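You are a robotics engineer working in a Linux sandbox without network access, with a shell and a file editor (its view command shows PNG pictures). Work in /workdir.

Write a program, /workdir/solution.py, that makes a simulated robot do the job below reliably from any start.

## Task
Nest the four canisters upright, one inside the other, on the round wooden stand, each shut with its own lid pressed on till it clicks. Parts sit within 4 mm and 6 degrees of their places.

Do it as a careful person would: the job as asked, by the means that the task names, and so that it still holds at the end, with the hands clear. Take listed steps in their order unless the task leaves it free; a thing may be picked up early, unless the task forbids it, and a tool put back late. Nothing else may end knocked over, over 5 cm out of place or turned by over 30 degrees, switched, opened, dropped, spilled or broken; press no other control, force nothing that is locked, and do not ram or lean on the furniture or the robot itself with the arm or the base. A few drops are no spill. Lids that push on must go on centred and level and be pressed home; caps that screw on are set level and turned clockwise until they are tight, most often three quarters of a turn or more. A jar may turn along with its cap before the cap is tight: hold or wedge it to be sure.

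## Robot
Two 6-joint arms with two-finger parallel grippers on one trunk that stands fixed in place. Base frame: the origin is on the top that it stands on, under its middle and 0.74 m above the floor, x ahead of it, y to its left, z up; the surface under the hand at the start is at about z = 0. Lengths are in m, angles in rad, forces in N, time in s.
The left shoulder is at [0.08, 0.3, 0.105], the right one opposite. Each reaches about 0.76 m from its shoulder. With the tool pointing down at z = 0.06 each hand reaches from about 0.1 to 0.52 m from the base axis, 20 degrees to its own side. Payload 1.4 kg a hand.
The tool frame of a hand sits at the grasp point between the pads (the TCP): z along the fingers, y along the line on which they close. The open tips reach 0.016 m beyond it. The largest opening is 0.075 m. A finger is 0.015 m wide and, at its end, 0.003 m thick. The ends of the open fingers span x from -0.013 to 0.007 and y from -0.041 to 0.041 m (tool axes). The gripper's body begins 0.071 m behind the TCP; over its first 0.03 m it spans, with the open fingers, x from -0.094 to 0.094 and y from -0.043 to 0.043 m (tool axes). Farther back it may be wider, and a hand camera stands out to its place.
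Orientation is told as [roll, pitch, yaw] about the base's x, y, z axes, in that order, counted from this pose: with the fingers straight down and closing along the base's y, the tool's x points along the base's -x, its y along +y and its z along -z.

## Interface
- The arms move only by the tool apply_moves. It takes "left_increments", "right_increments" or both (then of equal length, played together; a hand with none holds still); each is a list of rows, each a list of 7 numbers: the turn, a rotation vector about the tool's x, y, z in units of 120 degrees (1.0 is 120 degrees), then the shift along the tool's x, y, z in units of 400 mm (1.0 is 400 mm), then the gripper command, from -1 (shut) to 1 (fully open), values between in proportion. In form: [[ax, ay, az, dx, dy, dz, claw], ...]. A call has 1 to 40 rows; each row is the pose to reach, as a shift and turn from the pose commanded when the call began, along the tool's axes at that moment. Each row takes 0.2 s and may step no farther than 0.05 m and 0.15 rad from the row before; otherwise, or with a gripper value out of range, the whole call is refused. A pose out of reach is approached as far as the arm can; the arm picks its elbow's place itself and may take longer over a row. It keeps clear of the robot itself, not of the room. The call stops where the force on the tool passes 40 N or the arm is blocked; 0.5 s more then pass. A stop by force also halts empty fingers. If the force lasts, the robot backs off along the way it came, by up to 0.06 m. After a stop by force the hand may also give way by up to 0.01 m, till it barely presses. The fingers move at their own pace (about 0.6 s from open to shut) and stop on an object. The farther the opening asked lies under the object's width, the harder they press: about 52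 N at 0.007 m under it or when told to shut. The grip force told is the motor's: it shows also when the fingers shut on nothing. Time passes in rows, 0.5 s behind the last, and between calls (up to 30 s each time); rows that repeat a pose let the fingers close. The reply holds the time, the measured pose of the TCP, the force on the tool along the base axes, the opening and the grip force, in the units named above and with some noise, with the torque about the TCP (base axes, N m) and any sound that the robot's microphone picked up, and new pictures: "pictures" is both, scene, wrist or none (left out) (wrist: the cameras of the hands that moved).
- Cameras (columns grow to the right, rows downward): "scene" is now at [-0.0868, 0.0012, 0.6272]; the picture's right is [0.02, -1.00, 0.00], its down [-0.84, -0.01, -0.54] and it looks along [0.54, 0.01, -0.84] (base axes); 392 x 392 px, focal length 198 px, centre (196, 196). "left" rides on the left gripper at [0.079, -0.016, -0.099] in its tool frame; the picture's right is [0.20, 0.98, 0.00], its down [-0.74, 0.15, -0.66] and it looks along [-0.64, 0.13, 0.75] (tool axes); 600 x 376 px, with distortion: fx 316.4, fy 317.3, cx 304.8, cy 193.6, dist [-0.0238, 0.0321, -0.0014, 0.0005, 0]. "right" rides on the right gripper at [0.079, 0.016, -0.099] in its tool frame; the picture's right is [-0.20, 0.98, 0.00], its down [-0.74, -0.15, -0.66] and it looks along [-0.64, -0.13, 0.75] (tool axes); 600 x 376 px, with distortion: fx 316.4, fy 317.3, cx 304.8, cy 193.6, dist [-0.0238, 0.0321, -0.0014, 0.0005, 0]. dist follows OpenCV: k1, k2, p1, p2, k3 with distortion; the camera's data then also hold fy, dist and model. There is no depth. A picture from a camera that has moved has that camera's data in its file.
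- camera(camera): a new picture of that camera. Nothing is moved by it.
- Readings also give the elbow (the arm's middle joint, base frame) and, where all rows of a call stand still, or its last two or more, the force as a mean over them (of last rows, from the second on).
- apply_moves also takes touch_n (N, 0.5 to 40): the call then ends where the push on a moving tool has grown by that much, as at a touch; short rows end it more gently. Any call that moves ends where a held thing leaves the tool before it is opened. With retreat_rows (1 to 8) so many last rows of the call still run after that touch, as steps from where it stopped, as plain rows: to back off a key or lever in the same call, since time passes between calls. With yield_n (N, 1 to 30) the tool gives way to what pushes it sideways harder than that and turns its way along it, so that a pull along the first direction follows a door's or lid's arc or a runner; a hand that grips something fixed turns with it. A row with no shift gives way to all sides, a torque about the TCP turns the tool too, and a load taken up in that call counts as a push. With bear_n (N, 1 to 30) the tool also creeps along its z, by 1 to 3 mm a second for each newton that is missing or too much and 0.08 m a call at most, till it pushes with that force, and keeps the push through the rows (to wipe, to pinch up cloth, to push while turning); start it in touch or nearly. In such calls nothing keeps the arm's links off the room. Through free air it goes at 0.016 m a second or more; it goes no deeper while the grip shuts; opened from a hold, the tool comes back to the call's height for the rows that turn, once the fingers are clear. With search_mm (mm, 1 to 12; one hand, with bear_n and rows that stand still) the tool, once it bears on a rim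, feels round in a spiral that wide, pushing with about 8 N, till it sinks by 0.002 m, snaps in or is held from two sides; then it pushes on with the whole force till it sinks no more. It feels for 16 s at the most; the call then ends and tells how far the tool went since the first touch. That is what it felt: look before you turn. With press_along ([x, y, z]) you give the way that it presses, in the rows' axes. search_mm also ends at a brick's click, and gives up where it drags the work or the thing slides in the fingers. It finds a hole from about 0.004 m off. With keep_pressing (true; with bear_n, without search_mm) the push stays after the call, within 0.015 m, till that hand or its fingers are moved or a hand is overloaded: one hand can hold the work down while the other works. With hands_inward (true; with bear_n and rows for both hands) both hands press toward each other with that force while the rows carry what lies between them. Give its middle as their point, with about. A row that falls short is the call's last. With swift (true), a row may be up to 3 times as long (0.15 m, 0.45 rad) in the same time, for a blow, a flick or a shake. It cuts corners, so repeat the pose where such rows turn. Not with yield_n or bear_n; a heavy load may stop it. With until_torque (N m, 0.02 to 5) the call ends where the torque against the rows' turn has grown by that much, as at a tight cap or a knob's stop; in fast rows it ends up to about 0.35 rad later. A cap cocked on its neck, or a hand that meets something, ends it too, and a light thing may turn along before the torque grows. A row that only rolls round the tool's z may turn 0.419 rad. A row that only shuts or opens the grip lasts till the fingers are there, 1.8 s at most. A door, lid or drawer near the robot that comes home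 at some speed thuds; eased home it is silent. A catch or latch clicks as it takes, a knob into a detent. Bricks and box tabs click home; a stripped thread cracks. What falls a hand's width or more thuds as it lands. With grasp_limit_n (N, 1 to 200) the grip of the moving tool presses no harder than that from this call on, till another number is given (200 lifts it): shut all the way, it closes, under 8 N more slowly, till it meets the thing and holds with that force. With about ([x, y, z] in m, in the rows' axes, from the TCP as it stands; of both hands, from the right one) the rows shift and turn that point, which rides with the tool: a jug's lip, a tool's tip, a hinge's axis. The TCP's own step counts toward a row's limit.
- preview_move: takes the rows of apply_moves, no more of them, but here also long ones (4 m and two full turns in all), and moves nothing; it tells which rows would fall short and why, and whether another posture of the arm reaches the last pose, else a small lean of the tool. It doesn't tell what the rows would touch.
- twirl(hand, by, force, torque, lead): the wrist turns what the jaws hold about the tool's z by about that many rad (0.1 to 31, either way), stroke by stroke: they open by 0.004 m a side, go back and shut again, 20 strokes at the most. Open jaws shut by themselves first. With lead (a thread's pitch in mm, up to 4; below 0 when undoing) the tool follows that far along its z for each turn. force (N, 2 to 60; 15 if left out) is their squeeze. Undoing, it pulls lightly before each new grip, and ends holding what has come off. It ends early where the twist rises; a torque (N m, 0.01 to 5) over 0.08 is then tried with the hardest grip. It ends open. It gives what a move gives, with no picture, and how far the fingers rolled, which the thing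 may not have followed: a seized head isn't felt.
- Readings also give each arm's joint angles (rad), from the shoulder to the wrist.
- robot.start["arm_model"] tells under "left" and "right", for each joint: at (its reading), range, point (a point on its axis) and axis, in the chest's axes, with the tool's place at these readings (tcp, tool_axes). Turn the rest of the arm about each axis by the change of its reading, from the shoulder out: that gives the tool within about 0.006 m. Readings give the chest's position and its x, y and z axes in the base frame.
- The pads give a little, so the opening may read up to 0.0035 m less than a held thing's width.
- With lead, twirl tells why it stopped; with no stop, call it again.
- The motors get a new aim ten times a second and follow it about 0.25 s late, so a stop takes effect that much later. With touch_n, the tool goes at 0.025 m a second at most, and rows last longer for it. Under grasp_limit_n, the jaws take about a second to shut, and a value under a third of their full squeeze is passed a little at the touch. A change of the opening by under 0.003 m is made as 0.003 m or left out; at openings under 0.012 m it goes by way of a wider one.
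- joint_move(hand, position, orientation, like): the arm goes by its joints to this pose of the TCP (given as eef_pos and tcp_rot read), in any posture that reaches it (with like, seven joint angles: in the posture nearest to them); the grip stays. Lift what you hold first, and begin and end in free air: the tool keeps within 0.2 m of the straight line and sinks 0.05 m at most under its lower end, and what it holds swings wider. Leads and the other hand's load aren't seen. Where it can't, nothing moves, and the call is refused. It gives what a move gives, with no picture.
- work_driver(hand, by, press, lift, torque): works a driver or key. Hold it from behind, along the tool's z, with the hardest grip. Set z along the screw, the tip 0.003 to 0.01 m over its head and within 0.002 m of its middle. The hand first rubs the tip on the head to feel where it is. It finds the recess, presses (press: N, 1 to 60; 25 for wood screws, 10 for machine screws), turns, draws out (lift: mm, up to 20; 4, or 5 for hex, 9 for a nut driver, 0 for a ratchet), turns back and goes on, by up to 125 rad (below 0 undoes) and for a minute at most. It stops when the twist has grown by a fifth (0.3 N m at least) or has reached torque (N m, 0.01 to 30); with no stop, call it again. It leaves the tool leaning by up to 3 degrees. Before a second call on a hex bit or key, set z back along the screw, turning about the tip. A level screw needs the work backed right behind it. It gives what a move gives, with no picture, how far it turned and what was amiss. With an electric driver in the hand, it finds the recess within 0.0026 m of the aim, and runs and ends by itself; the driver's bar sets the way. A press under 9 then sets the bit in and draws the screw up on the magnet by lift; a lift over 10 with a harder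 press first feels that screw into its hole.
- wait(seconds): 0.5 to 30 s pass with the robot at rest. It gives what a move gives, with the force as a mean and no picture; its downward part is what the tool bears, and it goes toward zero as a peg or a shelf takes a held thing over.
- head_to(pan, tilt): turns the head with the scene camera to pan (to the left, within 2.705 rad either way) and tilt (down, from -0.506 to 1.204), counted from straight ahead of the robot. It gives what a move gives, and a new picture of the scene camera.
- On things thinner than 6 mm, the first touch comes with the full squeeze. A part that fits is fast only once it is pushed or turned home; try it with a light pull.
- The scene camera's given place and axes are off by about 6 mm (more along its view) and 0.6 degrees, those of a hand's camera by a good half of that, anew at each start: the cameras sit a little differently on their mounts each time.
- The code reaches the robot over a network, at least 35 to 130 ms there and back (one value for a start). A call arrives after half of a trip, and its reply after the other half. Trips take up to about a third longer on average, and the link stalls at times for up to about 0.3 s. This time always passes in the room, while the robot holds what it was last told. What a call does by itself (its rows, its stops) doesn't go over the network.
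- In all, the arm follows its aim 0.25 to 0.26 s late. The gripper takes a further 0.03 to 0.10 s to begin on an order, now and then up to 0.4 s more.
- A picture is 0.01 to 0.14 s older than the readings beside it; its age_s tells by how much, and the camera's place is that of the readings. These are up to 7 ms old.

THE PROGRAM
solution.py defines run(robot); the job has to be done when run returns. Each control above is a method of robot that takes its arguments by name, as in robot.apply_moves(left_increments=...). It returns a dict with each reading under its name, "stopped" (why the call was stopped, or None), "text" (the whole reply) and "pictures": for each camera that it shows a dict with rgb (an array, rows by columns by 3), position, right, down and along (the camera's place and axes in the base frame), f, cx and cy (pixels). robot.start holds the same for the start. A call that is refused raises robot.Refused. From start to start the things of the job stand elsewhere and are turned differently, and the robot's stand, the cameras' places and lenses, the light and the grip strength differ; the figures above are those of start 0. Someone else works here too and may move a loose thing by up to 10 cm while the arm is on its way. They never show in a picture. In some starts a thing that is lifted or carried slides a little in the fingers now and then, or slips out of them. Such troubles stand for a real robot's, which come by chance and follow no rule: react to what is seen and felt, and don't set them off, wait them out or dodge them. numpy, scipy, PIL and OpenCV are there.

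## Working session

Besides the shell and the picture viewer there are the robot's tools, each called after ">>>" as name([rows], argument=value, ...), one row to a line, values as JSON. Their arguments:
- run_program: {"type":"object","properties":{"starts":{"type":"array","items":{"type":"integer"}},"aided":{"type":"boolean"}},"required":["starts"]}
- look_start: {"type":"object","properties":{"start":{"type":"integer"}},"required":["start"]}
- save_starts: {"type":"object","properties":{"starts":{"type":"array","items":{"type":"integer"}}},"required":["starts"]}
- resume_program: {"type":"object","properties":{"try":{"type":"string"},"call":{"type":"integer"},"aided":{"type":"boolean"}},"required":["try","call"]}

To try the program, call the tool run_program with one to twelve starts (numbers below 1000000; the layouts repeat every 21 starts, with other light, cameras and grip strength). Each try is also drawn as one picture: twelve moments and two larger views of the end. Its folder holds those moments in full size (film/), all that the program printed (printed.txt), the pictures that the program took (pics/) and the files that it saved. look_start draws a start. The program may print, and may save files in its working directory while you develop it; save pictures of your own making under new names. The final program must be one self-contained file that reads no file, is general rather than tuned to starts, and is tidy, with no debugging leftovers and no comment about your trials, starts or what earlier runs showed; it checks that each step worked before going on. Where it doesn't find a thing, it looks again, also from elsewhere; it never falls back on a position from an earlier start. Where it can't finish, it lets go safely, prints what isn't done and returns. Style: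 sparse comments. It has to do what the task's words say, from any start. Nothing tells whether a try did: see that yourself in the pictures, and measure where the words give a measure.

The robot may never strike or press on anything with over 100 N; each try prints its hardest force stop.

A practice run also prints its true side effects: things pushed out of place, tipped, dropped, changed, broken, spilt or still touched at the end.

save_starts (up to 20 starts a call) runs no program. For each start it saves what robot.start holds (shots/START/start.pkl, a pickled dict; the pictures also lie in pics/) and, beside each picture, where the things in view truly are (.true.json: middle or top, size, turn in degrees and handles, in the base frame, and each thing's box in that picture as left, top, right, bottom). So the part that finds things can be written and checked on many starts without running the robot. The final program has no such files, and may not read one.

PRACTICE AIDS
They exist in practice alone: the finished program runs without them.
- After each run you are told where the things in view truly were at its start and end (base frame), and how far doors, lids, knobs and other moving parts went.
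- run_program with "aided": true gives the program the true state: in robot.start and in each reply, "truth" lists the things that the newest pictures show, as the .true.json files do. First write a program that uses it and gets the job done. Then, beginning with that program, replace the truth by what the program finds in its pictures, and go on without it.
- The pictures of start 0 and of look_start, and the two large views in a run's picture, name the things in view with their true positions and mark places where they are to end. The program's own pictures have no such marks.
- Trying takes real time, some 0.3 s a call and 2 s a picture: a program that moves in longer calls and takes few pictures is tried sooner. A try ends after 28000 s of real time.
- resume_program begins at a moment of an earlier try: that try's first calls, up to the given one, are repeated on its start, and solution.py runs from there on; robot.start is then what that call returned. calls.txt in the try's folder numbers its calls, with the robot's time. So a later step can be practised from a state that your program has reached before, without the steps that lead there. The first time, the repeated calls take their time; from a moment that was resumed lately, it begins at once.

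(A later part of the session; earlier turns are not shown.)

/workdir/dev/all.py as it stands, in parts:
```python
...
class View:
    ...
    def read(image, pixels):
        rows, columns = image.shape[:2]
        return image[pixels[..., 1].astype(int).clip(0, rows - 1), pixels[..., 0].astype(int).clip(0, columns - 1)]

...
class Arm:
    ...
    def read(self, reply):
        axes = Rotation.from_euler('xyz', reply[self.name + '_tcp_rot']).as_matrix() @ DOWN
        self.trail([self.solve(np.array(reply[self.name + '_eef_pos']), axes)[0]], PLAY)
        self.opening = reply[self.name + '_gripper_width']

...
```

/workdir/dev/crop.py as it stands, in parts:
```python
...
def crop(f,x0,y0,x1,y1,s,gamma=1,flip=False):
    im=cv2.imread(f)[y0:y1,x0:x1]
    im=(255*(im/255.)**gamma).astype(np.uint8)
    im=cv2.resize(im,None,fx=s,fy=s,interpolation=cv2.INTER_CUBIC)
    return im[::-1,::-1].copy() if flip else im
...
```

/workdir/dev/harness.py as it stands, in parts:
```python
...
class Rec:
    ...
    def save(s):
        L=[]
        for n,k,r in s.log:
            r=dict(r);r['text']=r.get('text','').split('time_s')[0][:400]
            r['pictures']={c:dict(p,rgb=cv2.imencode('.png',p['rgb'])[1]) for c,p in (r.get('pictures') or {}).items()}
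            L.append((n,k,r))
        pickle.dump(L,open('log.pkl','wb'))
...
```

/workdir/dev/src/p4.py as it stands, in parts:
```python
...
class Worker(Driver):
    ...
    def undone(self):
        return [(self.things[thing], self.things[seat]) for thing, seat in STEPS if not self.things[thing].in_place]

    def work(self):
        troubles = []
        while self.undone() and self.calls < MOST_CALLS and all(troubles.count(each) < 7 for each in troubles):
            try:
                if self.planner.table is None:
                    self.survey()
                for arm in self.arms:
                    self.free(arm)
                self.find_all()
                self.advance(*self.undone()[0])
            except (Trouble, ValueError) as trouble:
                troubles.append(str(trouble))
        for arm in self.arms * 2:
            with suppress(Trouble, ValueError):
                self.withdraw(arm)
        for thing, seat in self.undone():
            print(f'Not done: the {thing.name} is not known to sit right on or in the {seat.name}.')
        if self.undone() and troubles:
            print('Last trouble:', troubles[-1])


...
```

>>> run_program(starts=[132,133,134,135,136,137,138,139,140,141,142,143])

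```text
start 132: the program ran to its end; ended at 797 s after 409 calls; force stops 0; side effects: none; picture: runs/054_start132/film.png
truly, at the start (base frame, m): wooden stand middle [0.375, -0.2, 0.011], turned 90.0 degrees; flour canister middle [0.279, -0.415, 0.062], turned 7.0 degrees; sugar canister middle [0.162, -0.113, 0.048], turned 99.0 degrees; coffee canister middle [0.288, 0.109, 0.035], turned 146.0 degrees; tea canister middle [0.305, -0.642, 0.021], turned 61.0 degrees; large canister lid middle [0.458, 0.003, 0.014], turned 1.0 degrees; medium canister lid middle [0.458, -0.393, 0.014], turned 6.0 degrees; small canister lid middle [0.517, -0.552, 0.014], turned 21.0 degrees; tiny canister lid middle [0.463, 0.183, 0.014], turned -123.0 degrees
truly, at the end (base frame, m): wooden stand middle [0.375, -0.2, 0.011], turned 90.0 degrees; flour canister middle [0.374, -0.2, 0.072], turned 48.0 degrees; sugar canister middle [0.375, -0.201, 0.062], turned 96.0 degrees; large canister lid middle [0.375, -0.2, 0.139], turned -18.0 degrees; medium canister lid middle [0.375, -0.201, 0.116], turned 96.0 degrees; small canister lid middle [0.374, -0.201, 0.093], turned 71.0 degrees

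start 133: the program ran to its end; ended at 868 s after 422 calls; force stops 0; side effects: none; picture: runs/054_start133/film.png
truly, at the start (base frame, m): wooden stand middle [0.425, -0.25, 0.011], turned 90.0 degrees; flour canister middle [0.218, -0.404, 0.062], turned 102.0 degrees; sugar canister middle [0.242, -0.145, 0.048], turned 88.0 degrees; coffee canister middle [0.364, 0.207, 0.035], turned 118.0 degrees; tea canister middle [0.305, -0.649, 0.021], turned -40.0 degrees; large canister lid middle [0.449, -0.003, 0.014], turned -5.0 degrees; medium canister lid middle [0.541, -0.441, 0.014], turned 9.0 degrees; small canister lid middle [0.582, -0.613, 0.014], turned 137.0 degrees; tiny canister lid middle [0.545, 0.163, 0.014], turned -14.0 degrees
truly, at the end (base frame, m): wooden stand middle [0.425, -0.25, 0.011], turned 90.0 degrees; flour canister middle [0.425, -0.25, 0.072], turned 142.0 degrees; sugar canister middle [0.425, -0.25, 0.062], turned 75.0 degrees; large canister lid middle [0.425, -0.25, 0.139], turned -35.0 degrees; medium canister lid middle [0.425, -0.25, 0.116], turned 12.0 degrees; small canister lid middle [0.425, -0.251, 0.093], turned -163.0 degrees

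start 134: the program ran to its end; ended at 828 s after 423 calls; force stops 0; side effects: none; picture: runs/054_start134/film.png
truly, at the start (base frame, m): wooden stand middle [0.372, 0.251, 0.011], turned -89.0 degrees; flour canister middle [0.477, 0.477, 0.062], turned -105.0 degrees; sugar canister middle [0.575, 0.194, 0.048], turned 17.0 degrees; coffee canister middle [0.542, -0.091, 0.035], turned -105.0 degrees; tea canister middle [0.434, 0.633, 0.021], turned -96.0 degrees; large canister lid middle [0.247, 0.03, 0.014], turned -166.0 degrees; medium canister lid middle [0.295, 0.435, 0.014], turned 180.0 degrees; small canister lid middle [0.296, 0.606, 0.014], turned -171.0 degrees; tiny canister lid middle [0.183, -0.145, 0.014], turned 69.0 degrees
truly, at the end (base frame, m): wooden stand middle [0.372, 0.251, 0.011], turned -89.0 degrees; flour canister middle [0.372, 0.25, 0.072], turned -136.0 degrees; large canister lid middle [0.372, 0.25, 0.139], turned -120.0 degrees

start 135: the program ran to its end; ended at 820 s after 410 calls; force stops 0; side effects: none; picture: runs/054_start135/film.png
truly, at the start (base frame, m): wooden stand middle [0.331, -0.2, 0.011], turned -91.0 degrees; flour canister middle [0.572, -0.116, 0.062], turned -165.0 degrees; sugar canister middle [0.48, -0.382, 0.048], turned -90.0 degrees; coffee canister middle [0.375, -0.605, 0.035], turned -19.0 degrees; tea canister middle [0.566, 0.056, 0.021], turned -115.0 degrees; large canister lid middle [0.281, -0.424, 0.014], turned 178.0 degrees; medium canister lid middle [0.328, 0.008, 0.014], turned 177.0 degrees; small canister lid middle [0.514, 0.183, 0.014], turned 60.0 degrees; tiny canister lid middle [0.232, -0.601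, 0.014], turned 121.0 degrees
truly, at the end (base frame, m): wooden stand middle [0.331, -0.2, 0.011], turned -91.0 degrees; flour canister middle [0.332, -0.2, 0.072], turned -164.0 degrees; sugar canister middle [0.331, -0.199, 0.062], turned -58.0 degrees; coffee canister middle [0.331, -0.199, 0.052], turned 46.0 degrees; large canister lid middle [0.332, -0.2, 0.139], turned -131.0 degrees; medium canister lid middle [0.331, -0.199, 0.116], turned 148.0 degrees; small canister lid middle [0.331, -0.199, 0.093], turned -39.0 degrees

start 136: the program ran to its end; ended at 1053 s after 580 calls; force stops 0; side effects: none; picture: runs/054_start136/film.png
truly, at the start (base frame, m): wooden stand middle [0.425, -0.25, 0.011], turned 90.0 degrees; flour canister middle [0.203, -0.42, 0.062], turned -9.0 degrees; sugar canister middle [0.242, -0.125, 0.048], turned 91.0 degrees; coffee canister middle [0.341, 0.131, 0.035], turned -128.0 degrees; tea canister middle [0.29, -0.576, 0.021], turned -149.0 degrees; large canister lid middle [0.559, -0.025, 0.014], turned 22.0 degrees; medium canister lid middle [0.551, -0.439, 0.014], turned -4.0 degrees; small canister lid middle [0.656, -0.59, 0.014], turned 8.0 degrees; tiny canister lid middle [0.49, 0.209, 0.014], turned -16.0 degrees
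truly, at the end (base frame, m): wooden stand middle [0.425, -0.25, 0.011], turned 90.0 degrees; flour canister middle [0.425, -0.251, 0.072], turned 39.0 degrees; coffee canister middle [0.425, -0.252, 0.052], turned 180.0 degrees; large canister lid middle [0.425, -0.251, 0.139], turned -4.0 degrees; medium canister lid middle [0.425, -0.251, 0.116], turned -1.0 degrees; small canister lid middle [0.425, -0.252, 0.093], turned 63.0 degrees

start 137: the program ran to its end; ended at 837 s after 427 calls; force stops 0; side effects: none; picture: runs/054_start137/film.png
truly, at the start (base frame, m): wooden stand middle [0.424, -0.213, 0.011], turned -137.0 degrees; flour canister middle [0.312, -0.459, 0.062], turned -140.0 degrees; sugar canister middle [0.212, -0.166, 0.048], turned 138.0 degrees; coffee canister middle [0.152, 0.002, 0.035], turned 163.0 degrees; tea canister middle [0.741, -0.571, 0.021], turned -26.0 degrees; large canister lid middle [0.354, 0.055, 0.014], turned 15.0 degrees; medium canister lid middle [0.541, -0.408, 0.014], turned -42.0 degrees; small canister lid middle [0.745, -0.333, 0.014], turned 166.0 degrees; tiny canister lid middle [0.088, 0.117, 0.014], turned 87.0 degrees
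truly, at the end (base frame, m): wooden stand middle [0.424, -0.213, 0.011], turned -137.0 degrees; flour canister middle [0.424, -0.212, 0.072], turned -96.0 degrees; sugar canister middle [0.424, -0.213, 0.062], turned 150.0 degrees; coffee canister middle [0.425, -0.213, 0.052], turned 109.0 degrees; large canister lid middle [0.424, -0.212, 0.139], turned -22.0 degrees; small canister lid middle [0.425, -0.213, 0.093], turned 164.0 degrees; tiny canister lid middle [0.426, -0.212, 0.07], turned -61.0 degrees

start 138: the program ran to its end; ended at 794 s after 406 calls; force stops 0; side effects: none; picture: runs/054_start138/film.png
truly, at the start (base frame, m): wooden stand middle [0.281, -0.272, 0.011], turned 180.0 degrees; flour canister middle [0.567, -0.092, 0.062], turned -121.0 degrees; sugar canister middle [0.582, -0.431, 0.048], turned 53.0 degrees; coffee canister middle [0.481, -0.617, 0.035], turned -100.0 degrees; tea canister middle [0.448, 0.109, 0.021], turned -139.0 degrees; large canister lid middle [0.223, -0.534, 0.014], turned -159.0 degrees; medium canister lid middle [0.155, -0.055, 0.014], turned -26.0 degrees; small canister lid middle [0.185, 0.135, 0.014], turned 54.0 degrees; tiny canister lid middle [0.173, -0.746, 0.014], turned -122.0 degrees
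truly, at the end (base frame, m): wooden stand middle [0.281, -0.272, 0.011], turned 180.0 degrees; flour canister middle [0.279, -0.27, 0.072], turned -160.0 degrees; large canister lid middle [0.279, -0.27, 0.139], turned -95.0 degrees

start 139: the program ran to its end; ended at 784 s after 405 calls; force stops 0; side effects: none; picture: runs/054_start139/film.png
truly, at the start (base frame, m): wooden stand middle [0.494, 0.272, 0.011], turned 1.0 degrees; flour canister middle [0.281, 0.293, 0.062], turned 79.0 degrees; sugar canister middle [0.3, 0.474, 0.048], turned -167.0 degrees; coffee canister middle [0.358, 0.69, 0.035], turned 104.0 degrees; tea canister middle [0.293, -0.049, 0.021], turned -51.0 degrees; large canister lid middle [0.512, 0.496, 0.014], turned -18.0 degrees; medium canister lid middle [0.47, 0.061, 0.014], turned 62.0 degrees; small canister lid middle [0.163, 0.113, 0.014], turned 82.0 degrees; tiny canister lid middle [0.499, 0.749, 0.014], turned 137.0 degrees
truly, at the end (base frame, m): wooden stand middle [0.494, 0.272, 0.011], turned 1.0 degrees; flour canister middle [0.496, 0.271, 0.072], turned 55.0 degrees; large canister lid middle [0.496, 0.271, 0.139], turned -42.0 degrees

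start 140: the program ran to its end; ended at 1135 s after 592 calls; force stops 0; side effects: none; picture: runs/054_start140/film.png
truly, at the start (base frame, m): wooden stand middle [0.407, -0.159, 0.011], turned 135.0 degrees; flour canister middle [0.418, -0.505, 0.062], turned -138.0 degrees; sugar canister middle [0.243, -0.307, 0.048], turned -24.0 degrees; coffee canister middle [0.168, -0.107, 0.035], turned -57.0 degrees; tea canister middle [0.591, -0.56, 0.021], turned 138.0 degrees; large canister lid middle [0.341, 0.085, 0.014], turned 51.0 degrees; medium canister lid middle [0.612, -0.241, 0.014], turned 58.0 degrees; small canister lid middle [0.825, -0.394, 0.014], turned -131.0 degrees; tiny canister lid middle [0.195, 0.181, 0.014], turned 39.0 degrees
truly, at the end (base frame, m): wooden stand middle [0.407, -0.159, 0.011], turned 135.0 degrees; flour canister middle [0.409, -0.159, 0.072], turned -69.0 degrees; sugar canister middle [0.407, -0.16, 0.062], turned -24.0 degrees; coffee canister middle [0.406, -0.16, 0.052], turned -96.0 degrees; large canister lid middle [0.409, -0.159, 0.139], turned 20.0 degrees; medium canister lid middle [0.407, -0.16, 0.116], turned 74.0 degrees; small canister lid middle [0.406, -0.16, 0.093], turned -100.0 degrees

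start 141: the program ran to its end; ended at 946 s after 473 calls; force stops 0; side effects: none; picture: runs/054_start141/film.png
truly, at the start (base frame, m): wooden stand middle [0.325, -0.2, 0.011], turned -90.0 degrees; flour canister middle [0.543, 0.043, 0.062], turned -24.0 degrees; sugar canister middle [0.515, -0.189, 0.048], turned -10.0 degrees; coffee canister middle [0.178, -0.622, 0.035], turned 26.0 degrees; tea canister middle [0.406, 0.267, 0.021], turned 127.0 degrees; large canister lid middle [0.222, -0.445, 0.014], turned -175.0 degrees; medium canister lid middle [0.171, 0.032, 0.014], turned -17.0 degrees; small canister lid middle [0.189, 0.206, 0.014], turned 144.0 degrees; tiny canister lid middle [0.407, -0.445, 0.014], turned -100.0 degrees
truly, at the end (base frame, m): wooden stand middle [0.325, -0.2, 0.011], turned -90.0 degrees; flour canister middle [0.326, -0.199, 0.072], turned -115.0 degrees; sugar canister middle [0.325, -0.2, 0.062], turned 37.0 degrees; large canister lid middle [0.326, -0.199, 0.139], turned -117.0 degrees; medium canister lid middle [0.325, -0.2, 0.116], turned -21.0 degrees

start 142: the program ran to its end; ended at 831 s after 418 calls; force stops 0; side effects: none; picture: runs/054_start142/film.png
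truly, at the start (base frame, m): wooden stand middle [0.375, 0.25, 0.011], turned -90.0 degrees; flour canister middle [0.503, 0.477, 0.062], turned -91.0 degrees; sugar canister middle [0.668, 0.168, 0.048], turned -89.0 degrees; coffee canister middle [0.448, 0.032, 0.035], turned -79.0 degrees; tea canister middle [0.538, 0.632, 0.021], turned 85.0 degrees; large canister lid middle [0.263, 0.045, 0.014], turned -174.0 degrees; medium canister lid middle [0.319, 0.47, 0.014], turned 155.0 degrees; small canister lid middle [0.216, 0.697, 0.014], turned 99.0 degrees; tiny canister lid middle [0.212, -0.148, 0.014], turned 156.0 degrees
truly, at the end (base frame, m): wooden stand middle [0.375, 0.25, 0.011], turned -90.0 degrees; flour canister middle [0.376, 0.251, 0.072], turned -119.0 degrees; large canister lid middle [0.376, 0.251, 0.139], turned -132.0 degrees

start 143: the program ran to its end; ended at 803 s after 403 calls; force stops 0; side effects: none; picture: runs/054_start143/film.png
truly, at the start (base frame, m): wooden stand middle [0.375, -0.25, 0.011], turned -90.0 degrees; flour canister middle [0.518, 0.015, 0.062], turned 178.0 degrees; sugar canister middle [0.587, -0.308, 0.048], turned -117.0 degrees; coffee canister middle [0.438, -0.473, 0.035], turned -96.0 degrees; tea canister middle [0.429, 0.157, 0.021], turned 152.0 degrees; large canister lid middle [0.299, -0.451, 0.014], turned -180.0 degrees; medium canister lid middle [0.158, -0.158, 0.014], turned -163.0 degrees; small canister lid middle [0.154, 0.06, 0.014], turned 80.0 degrees; tiny canister lid middle [0.416, -0.647, 0.014], turned 54.0 degrees
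truly, at the end (base frame, m): wooden stand middle [0.375, -0.25, 0.011], turned -90.0 degrees; flour canister middle [0.375, -0.25, 0.072], turned 174.0 degrees; sugar canister middle [0.375, -0.25, 0.062], turned -89.0 degrees; coffee canister middle [0.375, -0.251, 0.052], turned -69.0 degrees; large canister lid middle [0.375, -0.25, 0.139], turned -140.0 degrees; medium canister lid middle [0.375, -0.25, 0.116], turned -168.0 degrees; tiny canister lid middle [0.375, -0.252, 0.07], turned 55.0 degrees
```

```bash
cd /workdir; cmp solution.py dev/all.py && echo same; ls runs/054_start132; ls runs/054_start132/film | head -20; sed -n '1,6p' runs/054_start132/calls.txt | cut -c1-220; for d in runs/054_*; do echo "$d printed:$(wc -c < $d/printed.txt) snap:$(grep -ci 'snap' $d/calls.txt) left:$(grep -c 'left the tool' $d/calls.txt) stop:$(grep -ci 'stopped' $d/calls.txt) thud:$(grep -ci 'thud' $d/calls.txt)"; done
```

```text
same
calls.txt
film
film.png
pics
printed.txt
solution.py
00_0s.png
01_33s.png
02_96s.png
03_152s.png
04_207s.png
05_298s.png
06_388s.png
07_544s.png
08_586s.png
09_644s.png
10_722s.png
11_797s.png
1 4.3 s apply_moves
2 5.1 s joint_move
3 12.6 s apply_moves
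4 19.2 s apply_moves
5 20.0 s joint_move
6 23.6 s apply_moves
runs/054_start132 printed:0 snap:0 left:0 stop:0 thud:0
runs/054_start133 printed:0 snap:0 left:0 stop:0 thud:0
runs/054_start134 printed:0 snap:0 left:0 stop:0 thud:0
runs/054_start135 printed:0 snap:0 left:0 stop:0 thud:0
runs/054_start136 printed:0 snap:0 left:0 stop:0 thud:0
runs/054_start137 printed:0 snap:0 left:0 stop:0 thud:0
runs/054_start138 printed:0 snap:0 left:0 stop:0 thud:0
runs/054_start139 printed:0 snap:0 left:0 stop:0 thud:0
runs/054_start140 printed:0 snap:0 left:0 stop:0 thud:0
runs/054_start141 printed:0 snap:0 left:0 stop:0 thud:0
runs/054_start142 printed:0 snap:0 left:0 stop:0 thud:0
runs/054_start143 printed:0 snap:0 left:0 stop:0 thud:0
```

```bash
cd /workdir; python - <<'E'
from PIL import Image, ImageDraw
import glob
R=sorted(glob.glob('runs/054_*'))
W=Image.new('RGB',(4*400,3*400))
for i,d in enumerate(R):
    im=Image.open(d+'/film.png').convert('RGB').crop((120,600,520,1000))
    ImageDraw.Draw(im).text((6,6),d[-3:],fill=(255,255,0))
    W.paste(im,(i%4*400,i//4*400))
W.save('dev/ends054.png')
E
for d in runs/054_*; do echo "${d: -3} $(awk '{print $4}' $d/calls.txt | sort | uniq -c | tr -s ' \n' ' ') other: $(awk 'NF>4' $d/calls.txt | head -3 | tr '\n' ';' | cut -c1-200)"; done; awk 'NF>4' runs/053_start120/calls.txt | head
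```

```text
132  349 apply_moves 23 head_to 13 joint_move 24 preview_move  other: 
133  363 apply_moves 22 head_to 13 joint_move 24 preview_move  other: 
134  365 apply_moves 22 head_to 14 joint_move 22 preview_move  other: 
135  351 apply_moves 23 head_to 13 joint_move 23 preview_move  other: 
136  512 apply_moves 24 head_to 18 joint_move 26 preview_move  other: 
137  373 apply_moves 20 head_to 12 joint_move 22 preview_move  other: 
138  347 apply_moves 23 head_to 13 joint_move 23 preview_move  other: 
139  342 apply_moves 27 head_to 13 joint_move 23 preview_move  other: 
140  518 apply_moves 27 head_to 14 joint_move 33 preview_move  other: 
141  406 apply_moves 28 head_to 16 joint_move 23 preview_move  other: 
142  359 apply_moves 22 head_to 14 joint_move 23 preview_move  other: 
143  344 apply_moves 22 head_to 13 joint_move 24 preview_move  other: 
```

View /workdir/dev/ends054.png

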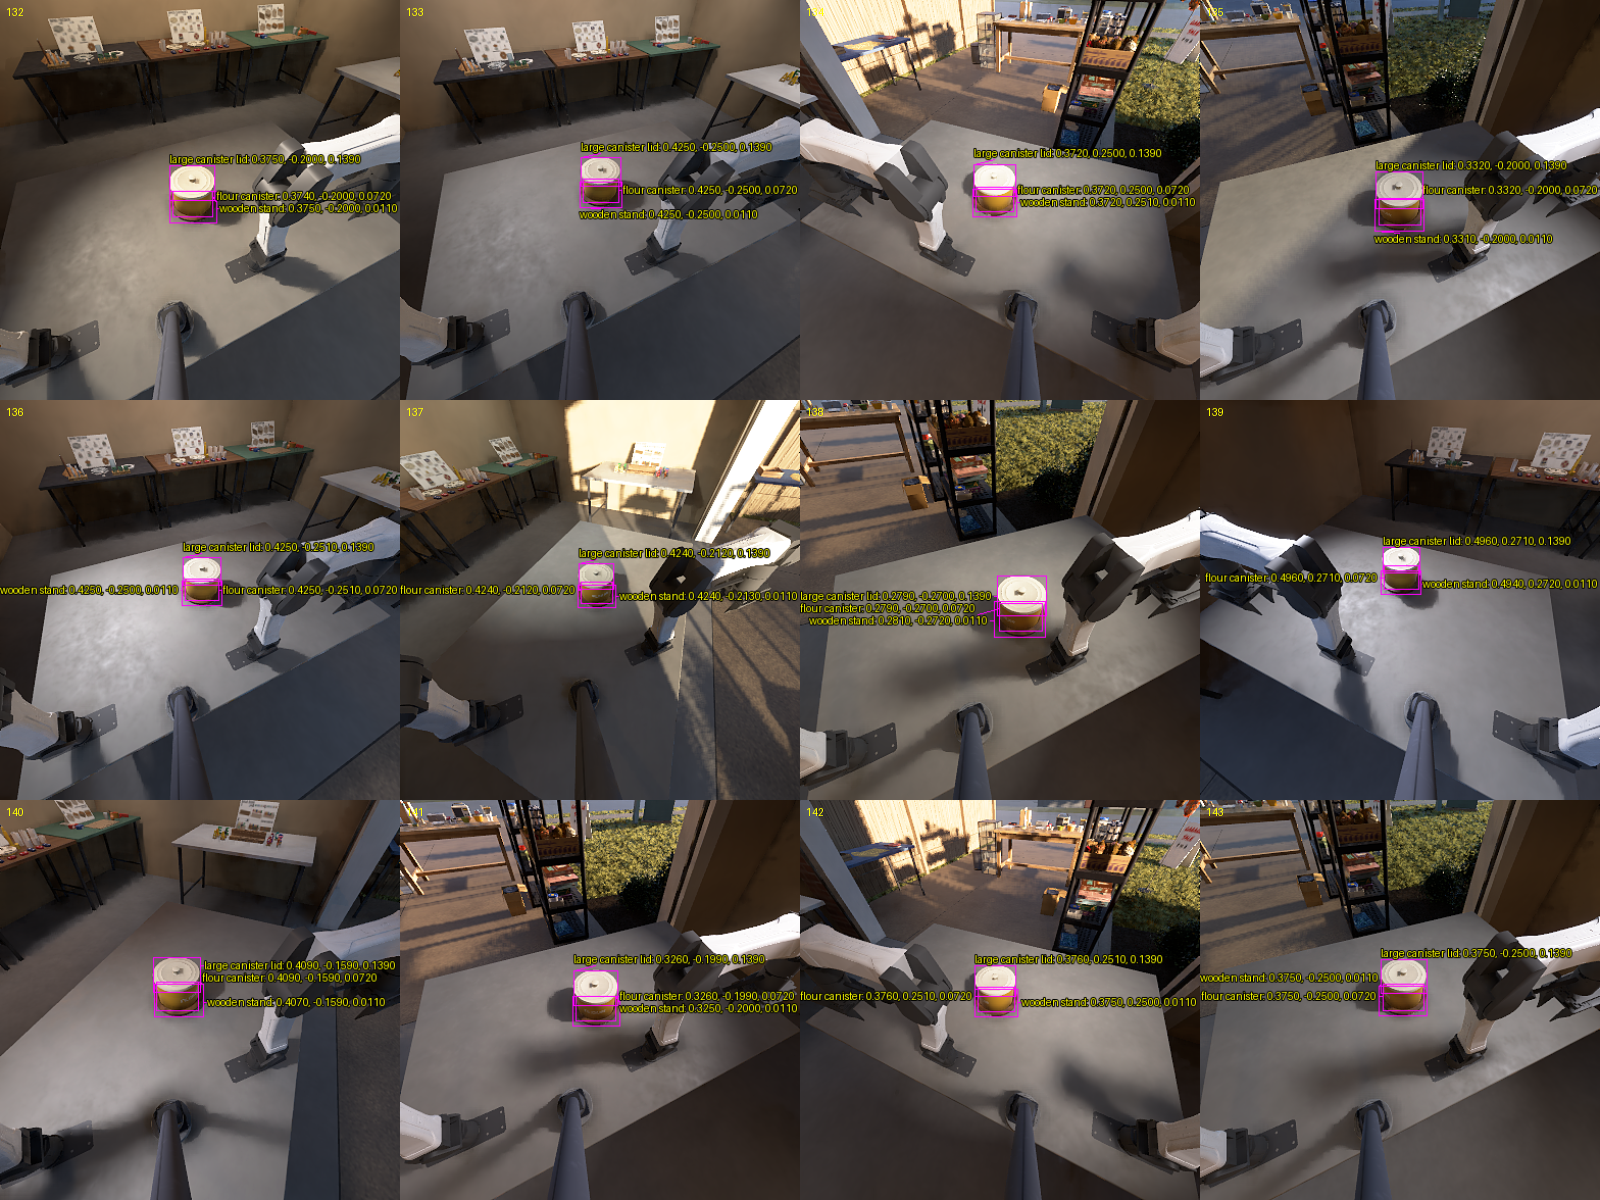

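```bash
cd /workdir/dev; cp ../solution.py ../solution_054.py; python - <<'E'
p='src/p4.py';s=open(p).read()
a="""                troubles.append(str(trouble))
""";assert a in s
s=s.replace(a,a+"                print('Setback:', trouble)\n")
a="""        if self.undone() and troubles:
            print('Last trouble:', troubles[-1])
""";assert a in s
s=s.replace(a,"")
open(p,'w').write(s)
E
./mk.sh 2 18; cp all.py ../solution.py; diff ../solution_054.py ../solution.py; tail -28 ../solution.py
```

```text
2 OK    r:tea/0.20>(0.36,0.04) l:tin/0.20 l:tea/0.05 r:sma/0.60 l:cof/0.33 r:med/0.33 r:flo/0.20 r:sug/0.60 l:lar/0.74>(0.26,0.04) r:lar/0.33 17s
18 OK    r:tin/0.46 r:tea/0.46 r:sma/0.33 r:sug/0.74>(0.30,0.02) r:cof/0.46 r:med/0.20 r:flo/0.46 r:sug/0.60 r:lar/0.20 15s
1727a1728
>                 print('Setback:', trouble)
1733,1734d1733
<         if self.undone() and troubles:
<             print('Last trouble:', troubles[-1])
        self.back_off(arm)
        self.park(arm)

    def undone(self):
        return [(self.things[thing], self.things[seat]) for thing, seat in STEPS if not self.things[thing].in_place]

    def work(self):
        troubles = []
        while self.undone() and self.calls < MOST_CALLS and all(troubles.count(each) < 7 for each in troubles):
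            try:
                if self.planner.table is None:
                    self.survey()
                for arm in self.arms:
                    self.free(arm)
                self.find_all()
                self.advance(*self.undone()[0])
            except (Trouble, ValueError) as trouble:
                troubles.append(str(trouble))
                print('Setback:', trouble)
        for arm in self.arms * 2:
            with suppress(Trouble, ValueError):
                self.withdraw(arm)
        for thing, seat in self.undone():
            print(f'Not done: the {thing.name} is not known to sit right on or in the {seat.name}.')


def run(robot):
    Worker(robot).work()
```

>>> run_program(starts=[144,145,146,147,148,149,150,151,152,157,158,161])

```text
start 144: the program ran to its end; ended at 829 s after 431 calls; force stops 0; side effects: none; picture: runs/055_start144/film.png
truly, at the start (base frame, m): wooden stand middle [0.4, -0.353, 0.011], turned -86.0 degrees; flour canister middle [0.522, -0.143, 0.062], turned -97.0 degrees; sugar canister middle [0.647, -0.445, 0.048], turned -5.0 degrees; coffee canister middle [0.465, -0.558, 0.035], turned -50.0 degrees; tea canister middle [0.461, 0.02, 0.021], turned 167.0 degrees; large canister lid middle [0.264, -0.568, 0.014], turned 174.0 degrees; medium canister lid middle [0.257, -0.158, 0.014], turned -175.0 degrees; small canister lid middle [0.321, 0.005, 0.014], turned -118.0 degrees; tiny canister lid middle [0.235, -0.722, 0.014], turned -73.0 degrees
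truly, at the end (base frame, m): wooden stand middle [0.4, -0.353, 0.011], turned -86.0 degrees; flour canister middle [0.402, -0.351, 0.072], turned -123.0 degrees; sugar canister middle [0.4, -0.351, 0.062], turned -24.0 degrees; large canister lid middle [0.402, -0.351, 0.139], turned -143.0 degrees; medium canister lid middle [0.4, -0.351, 0.116], turned 142.0 degrees; small canister lid middle [0.4, -0.351, 0.093], turned -175.0 degrees

start 145: the program ran to its end; ended at 760 s after 398 calls; force stops 0; side effects: none; picture: runs/055_start145/film.png
truly, at the start (base frame, m): wooden stand middle [0.325, -0.2, 0.011], turned -90.0 degrees; flour canister middle [0.624, -0.075, 0.062], turned 157.0 degrees; sugar canister middle [0.54, -0.267, 0.048], turned -88.0 degrees; coffee canister middle [0.417, -0.475, 0.035], turned -174.0 degrees; tea canister middle [0.361, 0.243, 0.021], turned -132.0 degrees; large canister lid middle [0.237, -0.417, 0.014], turned -8.0 degrees; medium canister lid middle [0.19, -0.001, 0.014], turned -179.0 degrees; small canister lid middle [0.201, 0.165, 0.014], turned 172.0 degrees; tiny canister lid middle [0.2, -0.639, 0.014], turned -173.0 degrees
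truly, at the end (base frame, m): wooden stand middle [0.325, -0.2, 0.011], turned -90.0 degrees; flour canister middle [0.325, -0.201, 0.072], turned 176.0 degrees; sugar canister middle [0.324, -0.2, 0.062], turned -70.0 degrees; coffee canister middle [0.325, -0.201, 0.052], turned -125.0 degrees; tea canister middle [0.325, -0.2, 0.043], turned 165.0 degrees; large canister lid middle [0.325, -0.201, 0.139], turned 69.0 degrees

start 146: the program ran to its end; ended at 1171 s after 532 calls; force stops 0; side effects: none; picture: runs/055_start146/film.png
truly, at the start (base frame, m): wooden stand middle [0.371, 0.264, 0.011], turned -96.0 degrees; flour canister middle [0.465, 0.515, 0.062], turned -8.0 degrees; sugar canister middle [0.63, 0.122, 0.048], turned -23.0 degrees; coffee canister middle [0.471, -0.173, 0.035], turned 135.0 degrees; tea canister middle [0.381, 0.66, 0.021], turned 150.0 degrees; large canister lid middle [0.385, 0.042, 0.014], turned 169.0 degrees; medium canister lid middle [0.205, 0.507, 0.014], turned -106.0 degrees; small canister lid middle [0.205, 0.674, 0.014], turned 120.0 degrees; tiny canister lid middle [0.166, -0.105, 0.014], turned 12.0 degrees
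truly, at the end (base frame, m): wooden stand middle [0.371, 0.264, 0.011], turned -96.0 degrees; flour canister middle [0.372, 0.262, 0.072], turned -40.0 degrees; large canister lid middle [0.372, 0.262, 0.139], turned -160.0 degrees
Setback: the small lid is not where it was

start 147: the program ran to its end; ended at 815 s after 404 calls; force stops 0; side effects: none; picture: runs/055_start147/film.png
truly, at the start (base frame, m): wooden stand middle [0.465, -0.042, 0.011], turned 91.0 degrees; flour canister middle [0.174, -0.15, 0.062], turned -10.0 degrees; sugar canister middle [0.195, 0.091, 0.048], turned -82.0 degrees; coffee canister middle [0.243, 0.283, 0.035], turned 107.0 degrees; tea canister middle [0.487, -0.395, 0.021], turned -108.0 degrees; large canister lid middle [0.485, 0.16, 0.014], turned 0.0 degrees; medium canister lid middle [0.537, -0.239, 0.014], turned -77.0 degrees; small canister lid middle [0.607, -0.439, 0.014], turned 12.0 degrees; tiny canister lid middle [0.458, 0.323, 0.014], turned 73.0 degrees
truly, at the end (base frame, m): wooden stand middle [0.465, -0.042, 0.011], turned 91.0 degrees; flour canister middle [0.465, -0.04, 0.072], turned -9.0 degrees; large canister lid middle [0.465, -0.04, 0.139], turned -71.0 degrees

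start 148: the program ran to its end; ended at 1003 s after 468 calls; force stops 0; side effects: none; picture: runs/055_start148/film.png
truly, at the start (base frame, m): wooden stand middle [0.375, 0.25, 0.011], turned -90.0 degrees; flour canister middle [0.631, 0.381, 0.062], turned 173.0 degrees; sugar canister middle [0.55, -0.002, 0.048], turned -108.0 degrees; coffee canister middle [0.436, -0.195, 0.035], turned 82.0 degrees; tea canister middle [0.496, 0.644, 0.021], turned 105.0 degrees; large canister lid middle [0.332, 0.012, 0.014], turned 142.0 degrees; medium canister lid middle [0.402, 0.466, 0.014], turned -168.0 degrees; small canister lid middle [0.131, 0.531, 0.014], turned 36.0 degrees; tiny canister lid middle [0.259, -0.206, 0.014], turned -39.0 degrees
truly, at the end (base frame, m): wooden stand middle [0.375, 0.25, 0.011], turned -90.0 degrees; flour canister middle [0.376, 0.25, 0.072], turned -178.0 degrees; large canister lid middle [0.376, 0.25, 0.139], turned -180.0 degrees

start 149: the program ran to its end; ended at 914 s after 433 calls; force stops 0; side effects: none; picture: runs/055_start149/film.png
truly, at the start (base frame, m): wooden stand middle [0.425, -0.15, 0.011], turned 90.0 degrees; flour canister middle [0.305, -0.407, 0.062], turned -107.0 degrees; sugar canister middle [0.21, -0.068, 0.048], turned 47.0 degrees; coffee canister middle [0.296, 0.178, 0.035], turned 39.0 degrees; tea canister middle [0.37, -0.591, 0.021], turned 175.0 degrees; large canister lid middle [0.608, 0.06, 0.014], turned 93.0 degrees; medium canister lid middle [0.563, -0.347, 0.014], turned -2.0 degrees; small canister lid middle [0.483, -0.485, 0.014], turned -179.0 degrees; tiny canister lid middle [0.507, 0.284, 0.014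], turned -37.0 degrees
truly, at the end (base frame, m): wooden stand middle [0.425, -0.15, 0.011], turned 90.0 degrees; flour canister middle [0.426, -0.149, 0.072], turned -59.0 degrees; large canister lid middle [0.426, -0.149, 0.139], turned 29.0 degrees
Setback: the tea canister is not where it was

start 150: the program ran to its end; ended at 860 s after 437 calls; force stops 0; side effects: none; picture: runs/055_start150/film.png
truly, at the start (base frame, m): wooden stand middle [0.38, 0.248, 0.011], turned -90.0 degrees; flour canister middle [0.474, 0.466, 0.062], turned -89.0 degrees; sugar canister middle [0.618, 0.17, 0.048], turned -83.0 degrees; coffee canister middle [0.44, 0.011, 0.035], turned -105.0 degrees; tea canister middle [0.369, 0.613, 0.021], turned 52.0 degrees; large canister lid middle [0.26, 0.028, 0.014], turned -174.0 degrees; medium canister lid middle [0.286, 0.435, 0.014], turned -180.0 degrees; small canister lid middle [0.214, 0.598, 0.014], turned -42.0 degrees; tiny canister lid middle [0.414, -0.218, 0.014], turned 108.0 degrees
truly, at the end (base frame, m): wooden stand middle [0.38, 0.248, 0.011], turned -90.0 degrees; flour canister middle [0.38, 0.247, 0.072], turned -118.0 degrees; large canister lid middle [0.38, 0.247, 0.139], turned -131.0 degrees

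start 151: the program ran to its end; ended at 900 s after 433 calls; force stops 0; side effects: none; picture: runs/055_start151/film.png
truly, at the start (base frame, m): wooden stand middle [0.404, -0.162, 0.011], turned 134.0 degrees; flour canister middle [0.333, -0.405, 0.062], turned -139.0 degrees; sugar canister middle [0.165, -0.104, 0.048], turned 115.0 degrees; coffee canister middle [0.087, 0.084, 0.035], turned 65.0 degrees; tea canister middle [0.666, -0.404, 0.021], turned 33.0 degrees; large canister lid middle [0.309, 0.038, 0.014], turned 46.0 degrees; medium canister lid middle [0.597, -0.053, 0.014], turned 20.0 degrees; small canister lid middle [0.696, -0.263, 0.014], turned -96.0 degrees; tiny canister lid middle [0.285, 0.221, 0.014], turned -2.0 degrees
truly, at the end (base frame, m): wooden stand middle [0.405, -0.162, 0.011], turned 134.0 degrees; flour canister middle [0.406, -0.161, 0.072], turned -101.0 degrees; sugar canister middle [0.405, -0.162, 0.062], turned 96.0 degrees; large canister lid middle [0.406, -0.161, 0.139], turned 14.0 degrees; small canister lid middle [0.405, -0.162, 0.093], turned -72.0 degrees
Setback: the tea canister is not where it was

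start 152: the program ran to its end; ended at 979 s after 472 calls; force stops 0; side effects: none; picture: runs/055_start152/film.png
truly, at the start (base frame, m): wooden stand middle [0.459, -0.156, 0.011], turned 0.0 degrees; flour canister middle [0.314, -0.404, 0.062], turned -62.0 degrees; sugar canister middle [0.166, -0.075, 0.048], turned -144.0 degrees; coffee canister middle [0.389, 0.183, 0.035], turned 80.0 degrees; tea canister middle [0.396, -0.593, 0.021], turned 80.0 degrees; large canister lid middle [0.678, 0.001, 0.014], turned -76.0 degrees; medium canister lid middle [0.505, -0.335, 0.014], turned 0.0 degrees; small canister lid middle [0.559, -0.484, 0.014], turned -180.0 degrees; tiny canister lid middle [0.523, 0.171, 0.014], turned 23.0 degrees
truly, at the end (base frame, m): wooden stand middle [0.459, -0.156, 0.011], turned 0.0 degrees; flour canister middle [0.461, -0.156, 0.072], turned -41.0 degrees; large canister lid middle [0.461, -0.156, 0.139], turned -137.0 degrees

start 157: the program ran to its end; ended at 924 s after 468 calls; force stops 0; side effects: none; picture: runs/055_start157/film.png
truly, at the start (base frame, m): wooden stand middle [0.425, -0.25, 0.011], turned 90.0 degrees; flour canister middle [0.203, -0.42, 0.062], turned -9.0 degrees; sugar canister middle [0.242, -0.125, 0.048], turned 91.0 degrees; coffee canister middle [0.341, 0.131, 0.035], turned -128.0 degrees; tea canister middle [0.29, -0.576, 0.021], turned -149.0 degrees; large canister lid middle [0.559, -0.025, 0.014], turned 22.0 degrees; medium canister lid middle [0.551, -0.439, 0.014], turned -4.0 degrees; small canister lid middle [0.656, -0.59, 0.014], turned 8.0 degrees; tiny canister lid middle [0.49, 0.209, 0.014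], turned -16.0 degrees
truly, at the end (base frame, m): wooden stand middle [0.425, -0.25, 0.011], turned 90.0 degrees; flour canister middle [0.426, -0.251, 0.072], turned 38.0 degrees; coffee canister middle [0.425, -0.251, 0.052], turned -179.0 degrees; large canister lid middle [0.426, -0.251, 0.139], turned 0.0 degrees; medium canister lid middle [0.425, -0.251, 0.116], turned -1.0 degrees; small canister lid middle [0.425, -0.251, 0.093], turned 69.0 degrees

start 158: the program ran to its end; ended at 932 s after 445 calls; force stops 0; side effects: none; picture: runs/055_start158/film.png
truly, at the start (base frame, m): wooden stand middle [0.424, -0.213, 0.011], turned -137.0 degrees; flour canister middle [0.312, -0.459, 0.062], turned -140.0 degrees; sugar canister middle [0.212, -0.166, 0.048], turned 138.0 degrees; coffee canister middle [0.152, 0.002, 0.035], turned 163.0 degrees; tea canister middle [0.741, -0.571, 0.021], turned -26.0 degrees; large canister lid middle [0.354, 0.055, 0.014], turned 15.0 degrees; medium canister lid middle [0.541, -0.408, 0.014], turned -42.0 degrees; small canister lid middle [0.745, -0.333, 0.014], turned 166.0 degrees; tiny canister lid middle [0.088, 0.117, 0.014], turned 87.0 degrees
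truly, at the end (base frame, m): wooden stand middle [0.424, -0.213, 0.011], turned -137.0 degrees; flour canister middle [0.424, -0.212, 0.072], turned -98.0 degrees; sugar canister middle [0.423, -0.213, 0.062], turned 150.0 degrees; coffee canister middle [0.423, -0.211, 0.052], turned 124.0 degrees; large canister lid middle [0.424, -0.212, 0.139], turned -22.0 degrees; small canister lid middle [0.423, -0.211, 0.093], turned -160.0 degrees; tiny canister lid middle [0.422, -0.212, 0.07], turned 35.0 degrees
Setback: the tea canister is not where it was

start 161: the program ran to its end; ended at 1220 s after 639 calls; force stops 0; side effects: none; picture: runs/055_start161/film.png
truly, at the start (base frame, m): wooden stand middle [0.407, -0.159, 0.011], turned 135.0 degrees; flour canister middle [0.418, -0.505, 0.062], turned -138.0 degrees; sugar canister middle [0.243, -0.307, 0.048], turned -24.0 degrees; coffee canister middle [0.168, -0.107, 0.035], turned -57.0 degrees; tea canister middle [0.591, -0.56, 0.021], turned 138.0 degrees; large canister lid middle [0.341, 0.085, 0.014], turned 51.0 degrees; medium canister lid middle [0.612, -0.241, 0.014], turned 58.0 degrees; small canister lid middle [0.825, -0.394, 0.014], turned -131.0 degrees; tiny canister lid middle [0.195, 0.181, 0.014], turned 39.0 degrees
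truly, at the end (base frame, m): wooden stand middle [0.407, -0.159, 0.011], turned 135.0 degrees; flour canister middle [0.408, -0.16, 0.072], turned -69.0 degrees; sugar canister middle [0.407, -0.16, 0.062], turned -63.0 degrees; coffee canister middle [0.408, -0.16, 0.052], turned -101.0 degrees; large canister lid middle [0.408, -0.16, 0.139], turned 20.0 degrees; medium canister lid middle [0.407, -0.16, 0.116], turned 74.0 degrees; small canister lid middle [0.408, -0.16, 0.093], turned -101.0 degrees
```

```bash
cd /workdir; cmp solution.py runs/055_start161/solution.py && echo same; python - <<'E'
from PIL import Image, ImageDraw
import glob
R=sorted(glob.glob('runs/055_*'))
W=Image.new('RGB',(4*400,3*400))
for i,d in enumerate(R):
    im=Image.open(d+'/film.png').convert('RGB').crop((120,600,520,1000))
    ImageDraw.Draw(im).text((6,6),d[-3:],fill=(255,255,0))
    W.paste(im,(i%4*400,i//4*400))
W.save('dev/ends055.png')
E
grep -H . runs/055_*/printed.txt; grep -n "^import\|^from" solution.py; grep -n "#" solution.py | cut -c1-130
```

```text
same
runs/055_start146/printed.txt:Setback: the small lid is not where it was
runs/055_start149/printed.txt:Setback: the tea canister is not where it was
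runs/055_start151/printed.txt:Setback: the tea canister is not where it was
runs/055_start158/printed.txt:Setback: the tea canister is not where it was
6:from contextlib import suppress
7:from itertools import permutations, product
9:import cv2
10:import numpy as np
11:from scipy.sparse import csr_matrix
12:from scipy.sparse.csgraph import dijkstra
13:from scipy.spatial import ConvexHull
14:from scipy.spatial.transform import Rotation
21:# name: colour, radius, height, weight in N
39:# The edges: which way they face (outward, upward), then in mm how much wider and higher they are than
40:# nominal and their rounding, where they show when they face the camera, and their weights in both cases
54:# The left arm; the right one is its mirror image.
71:SPRING = .6 * MM  # per N: how far the readings may sink while the hand bears on something firm
73:# Cross-sections of a finger: z, near x, far x, thickness
78:# Expected size of the errors: base shift and tilt, joint offsets and gains, flex, link lengths and
79:# twists, tool shift and turn, focal length and picture centre
520:        if thing.holder:  # It may have slid down in the fingers.
973:        if not thing.is_lid:  # The seat may be a little off on its own seat, so the difference is split.
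1298:    # Finding things
1309:        for thing in self.belief.standing():  # What is far away needs a closer look.
1442:    # Handling things
```

View /workdir/dev/ends055.png

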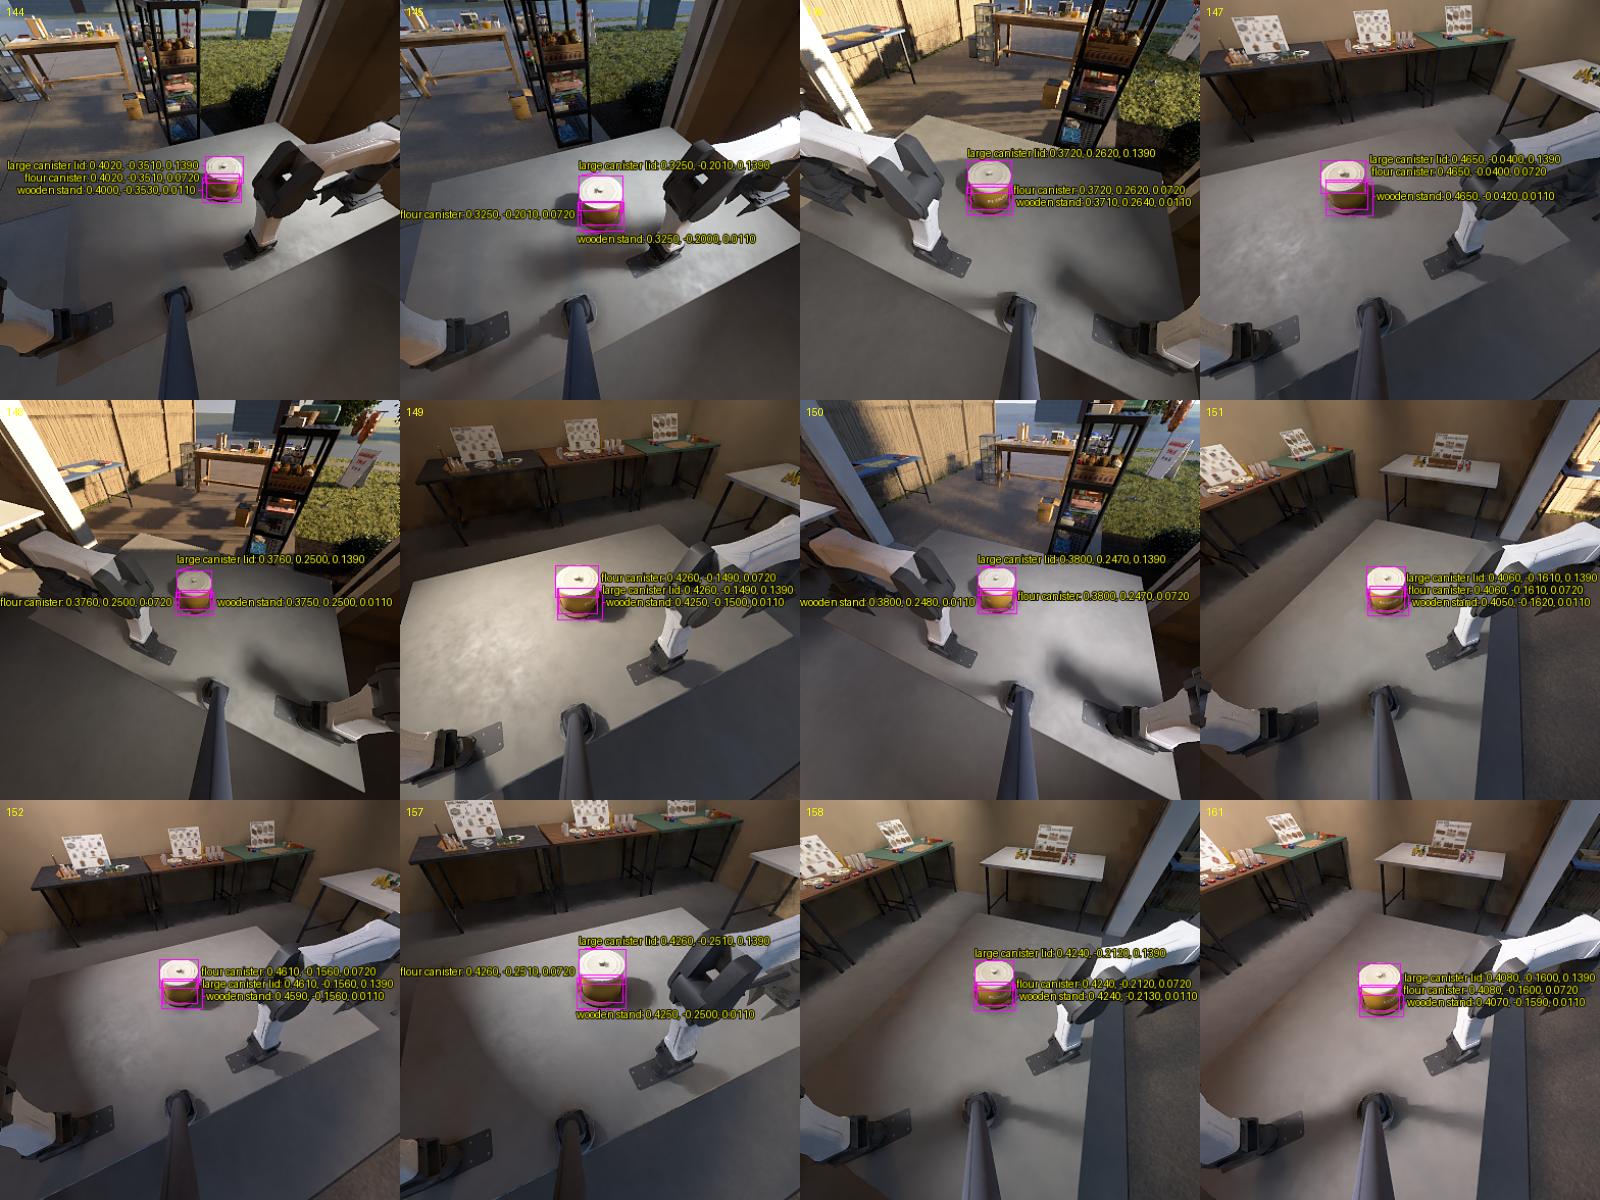

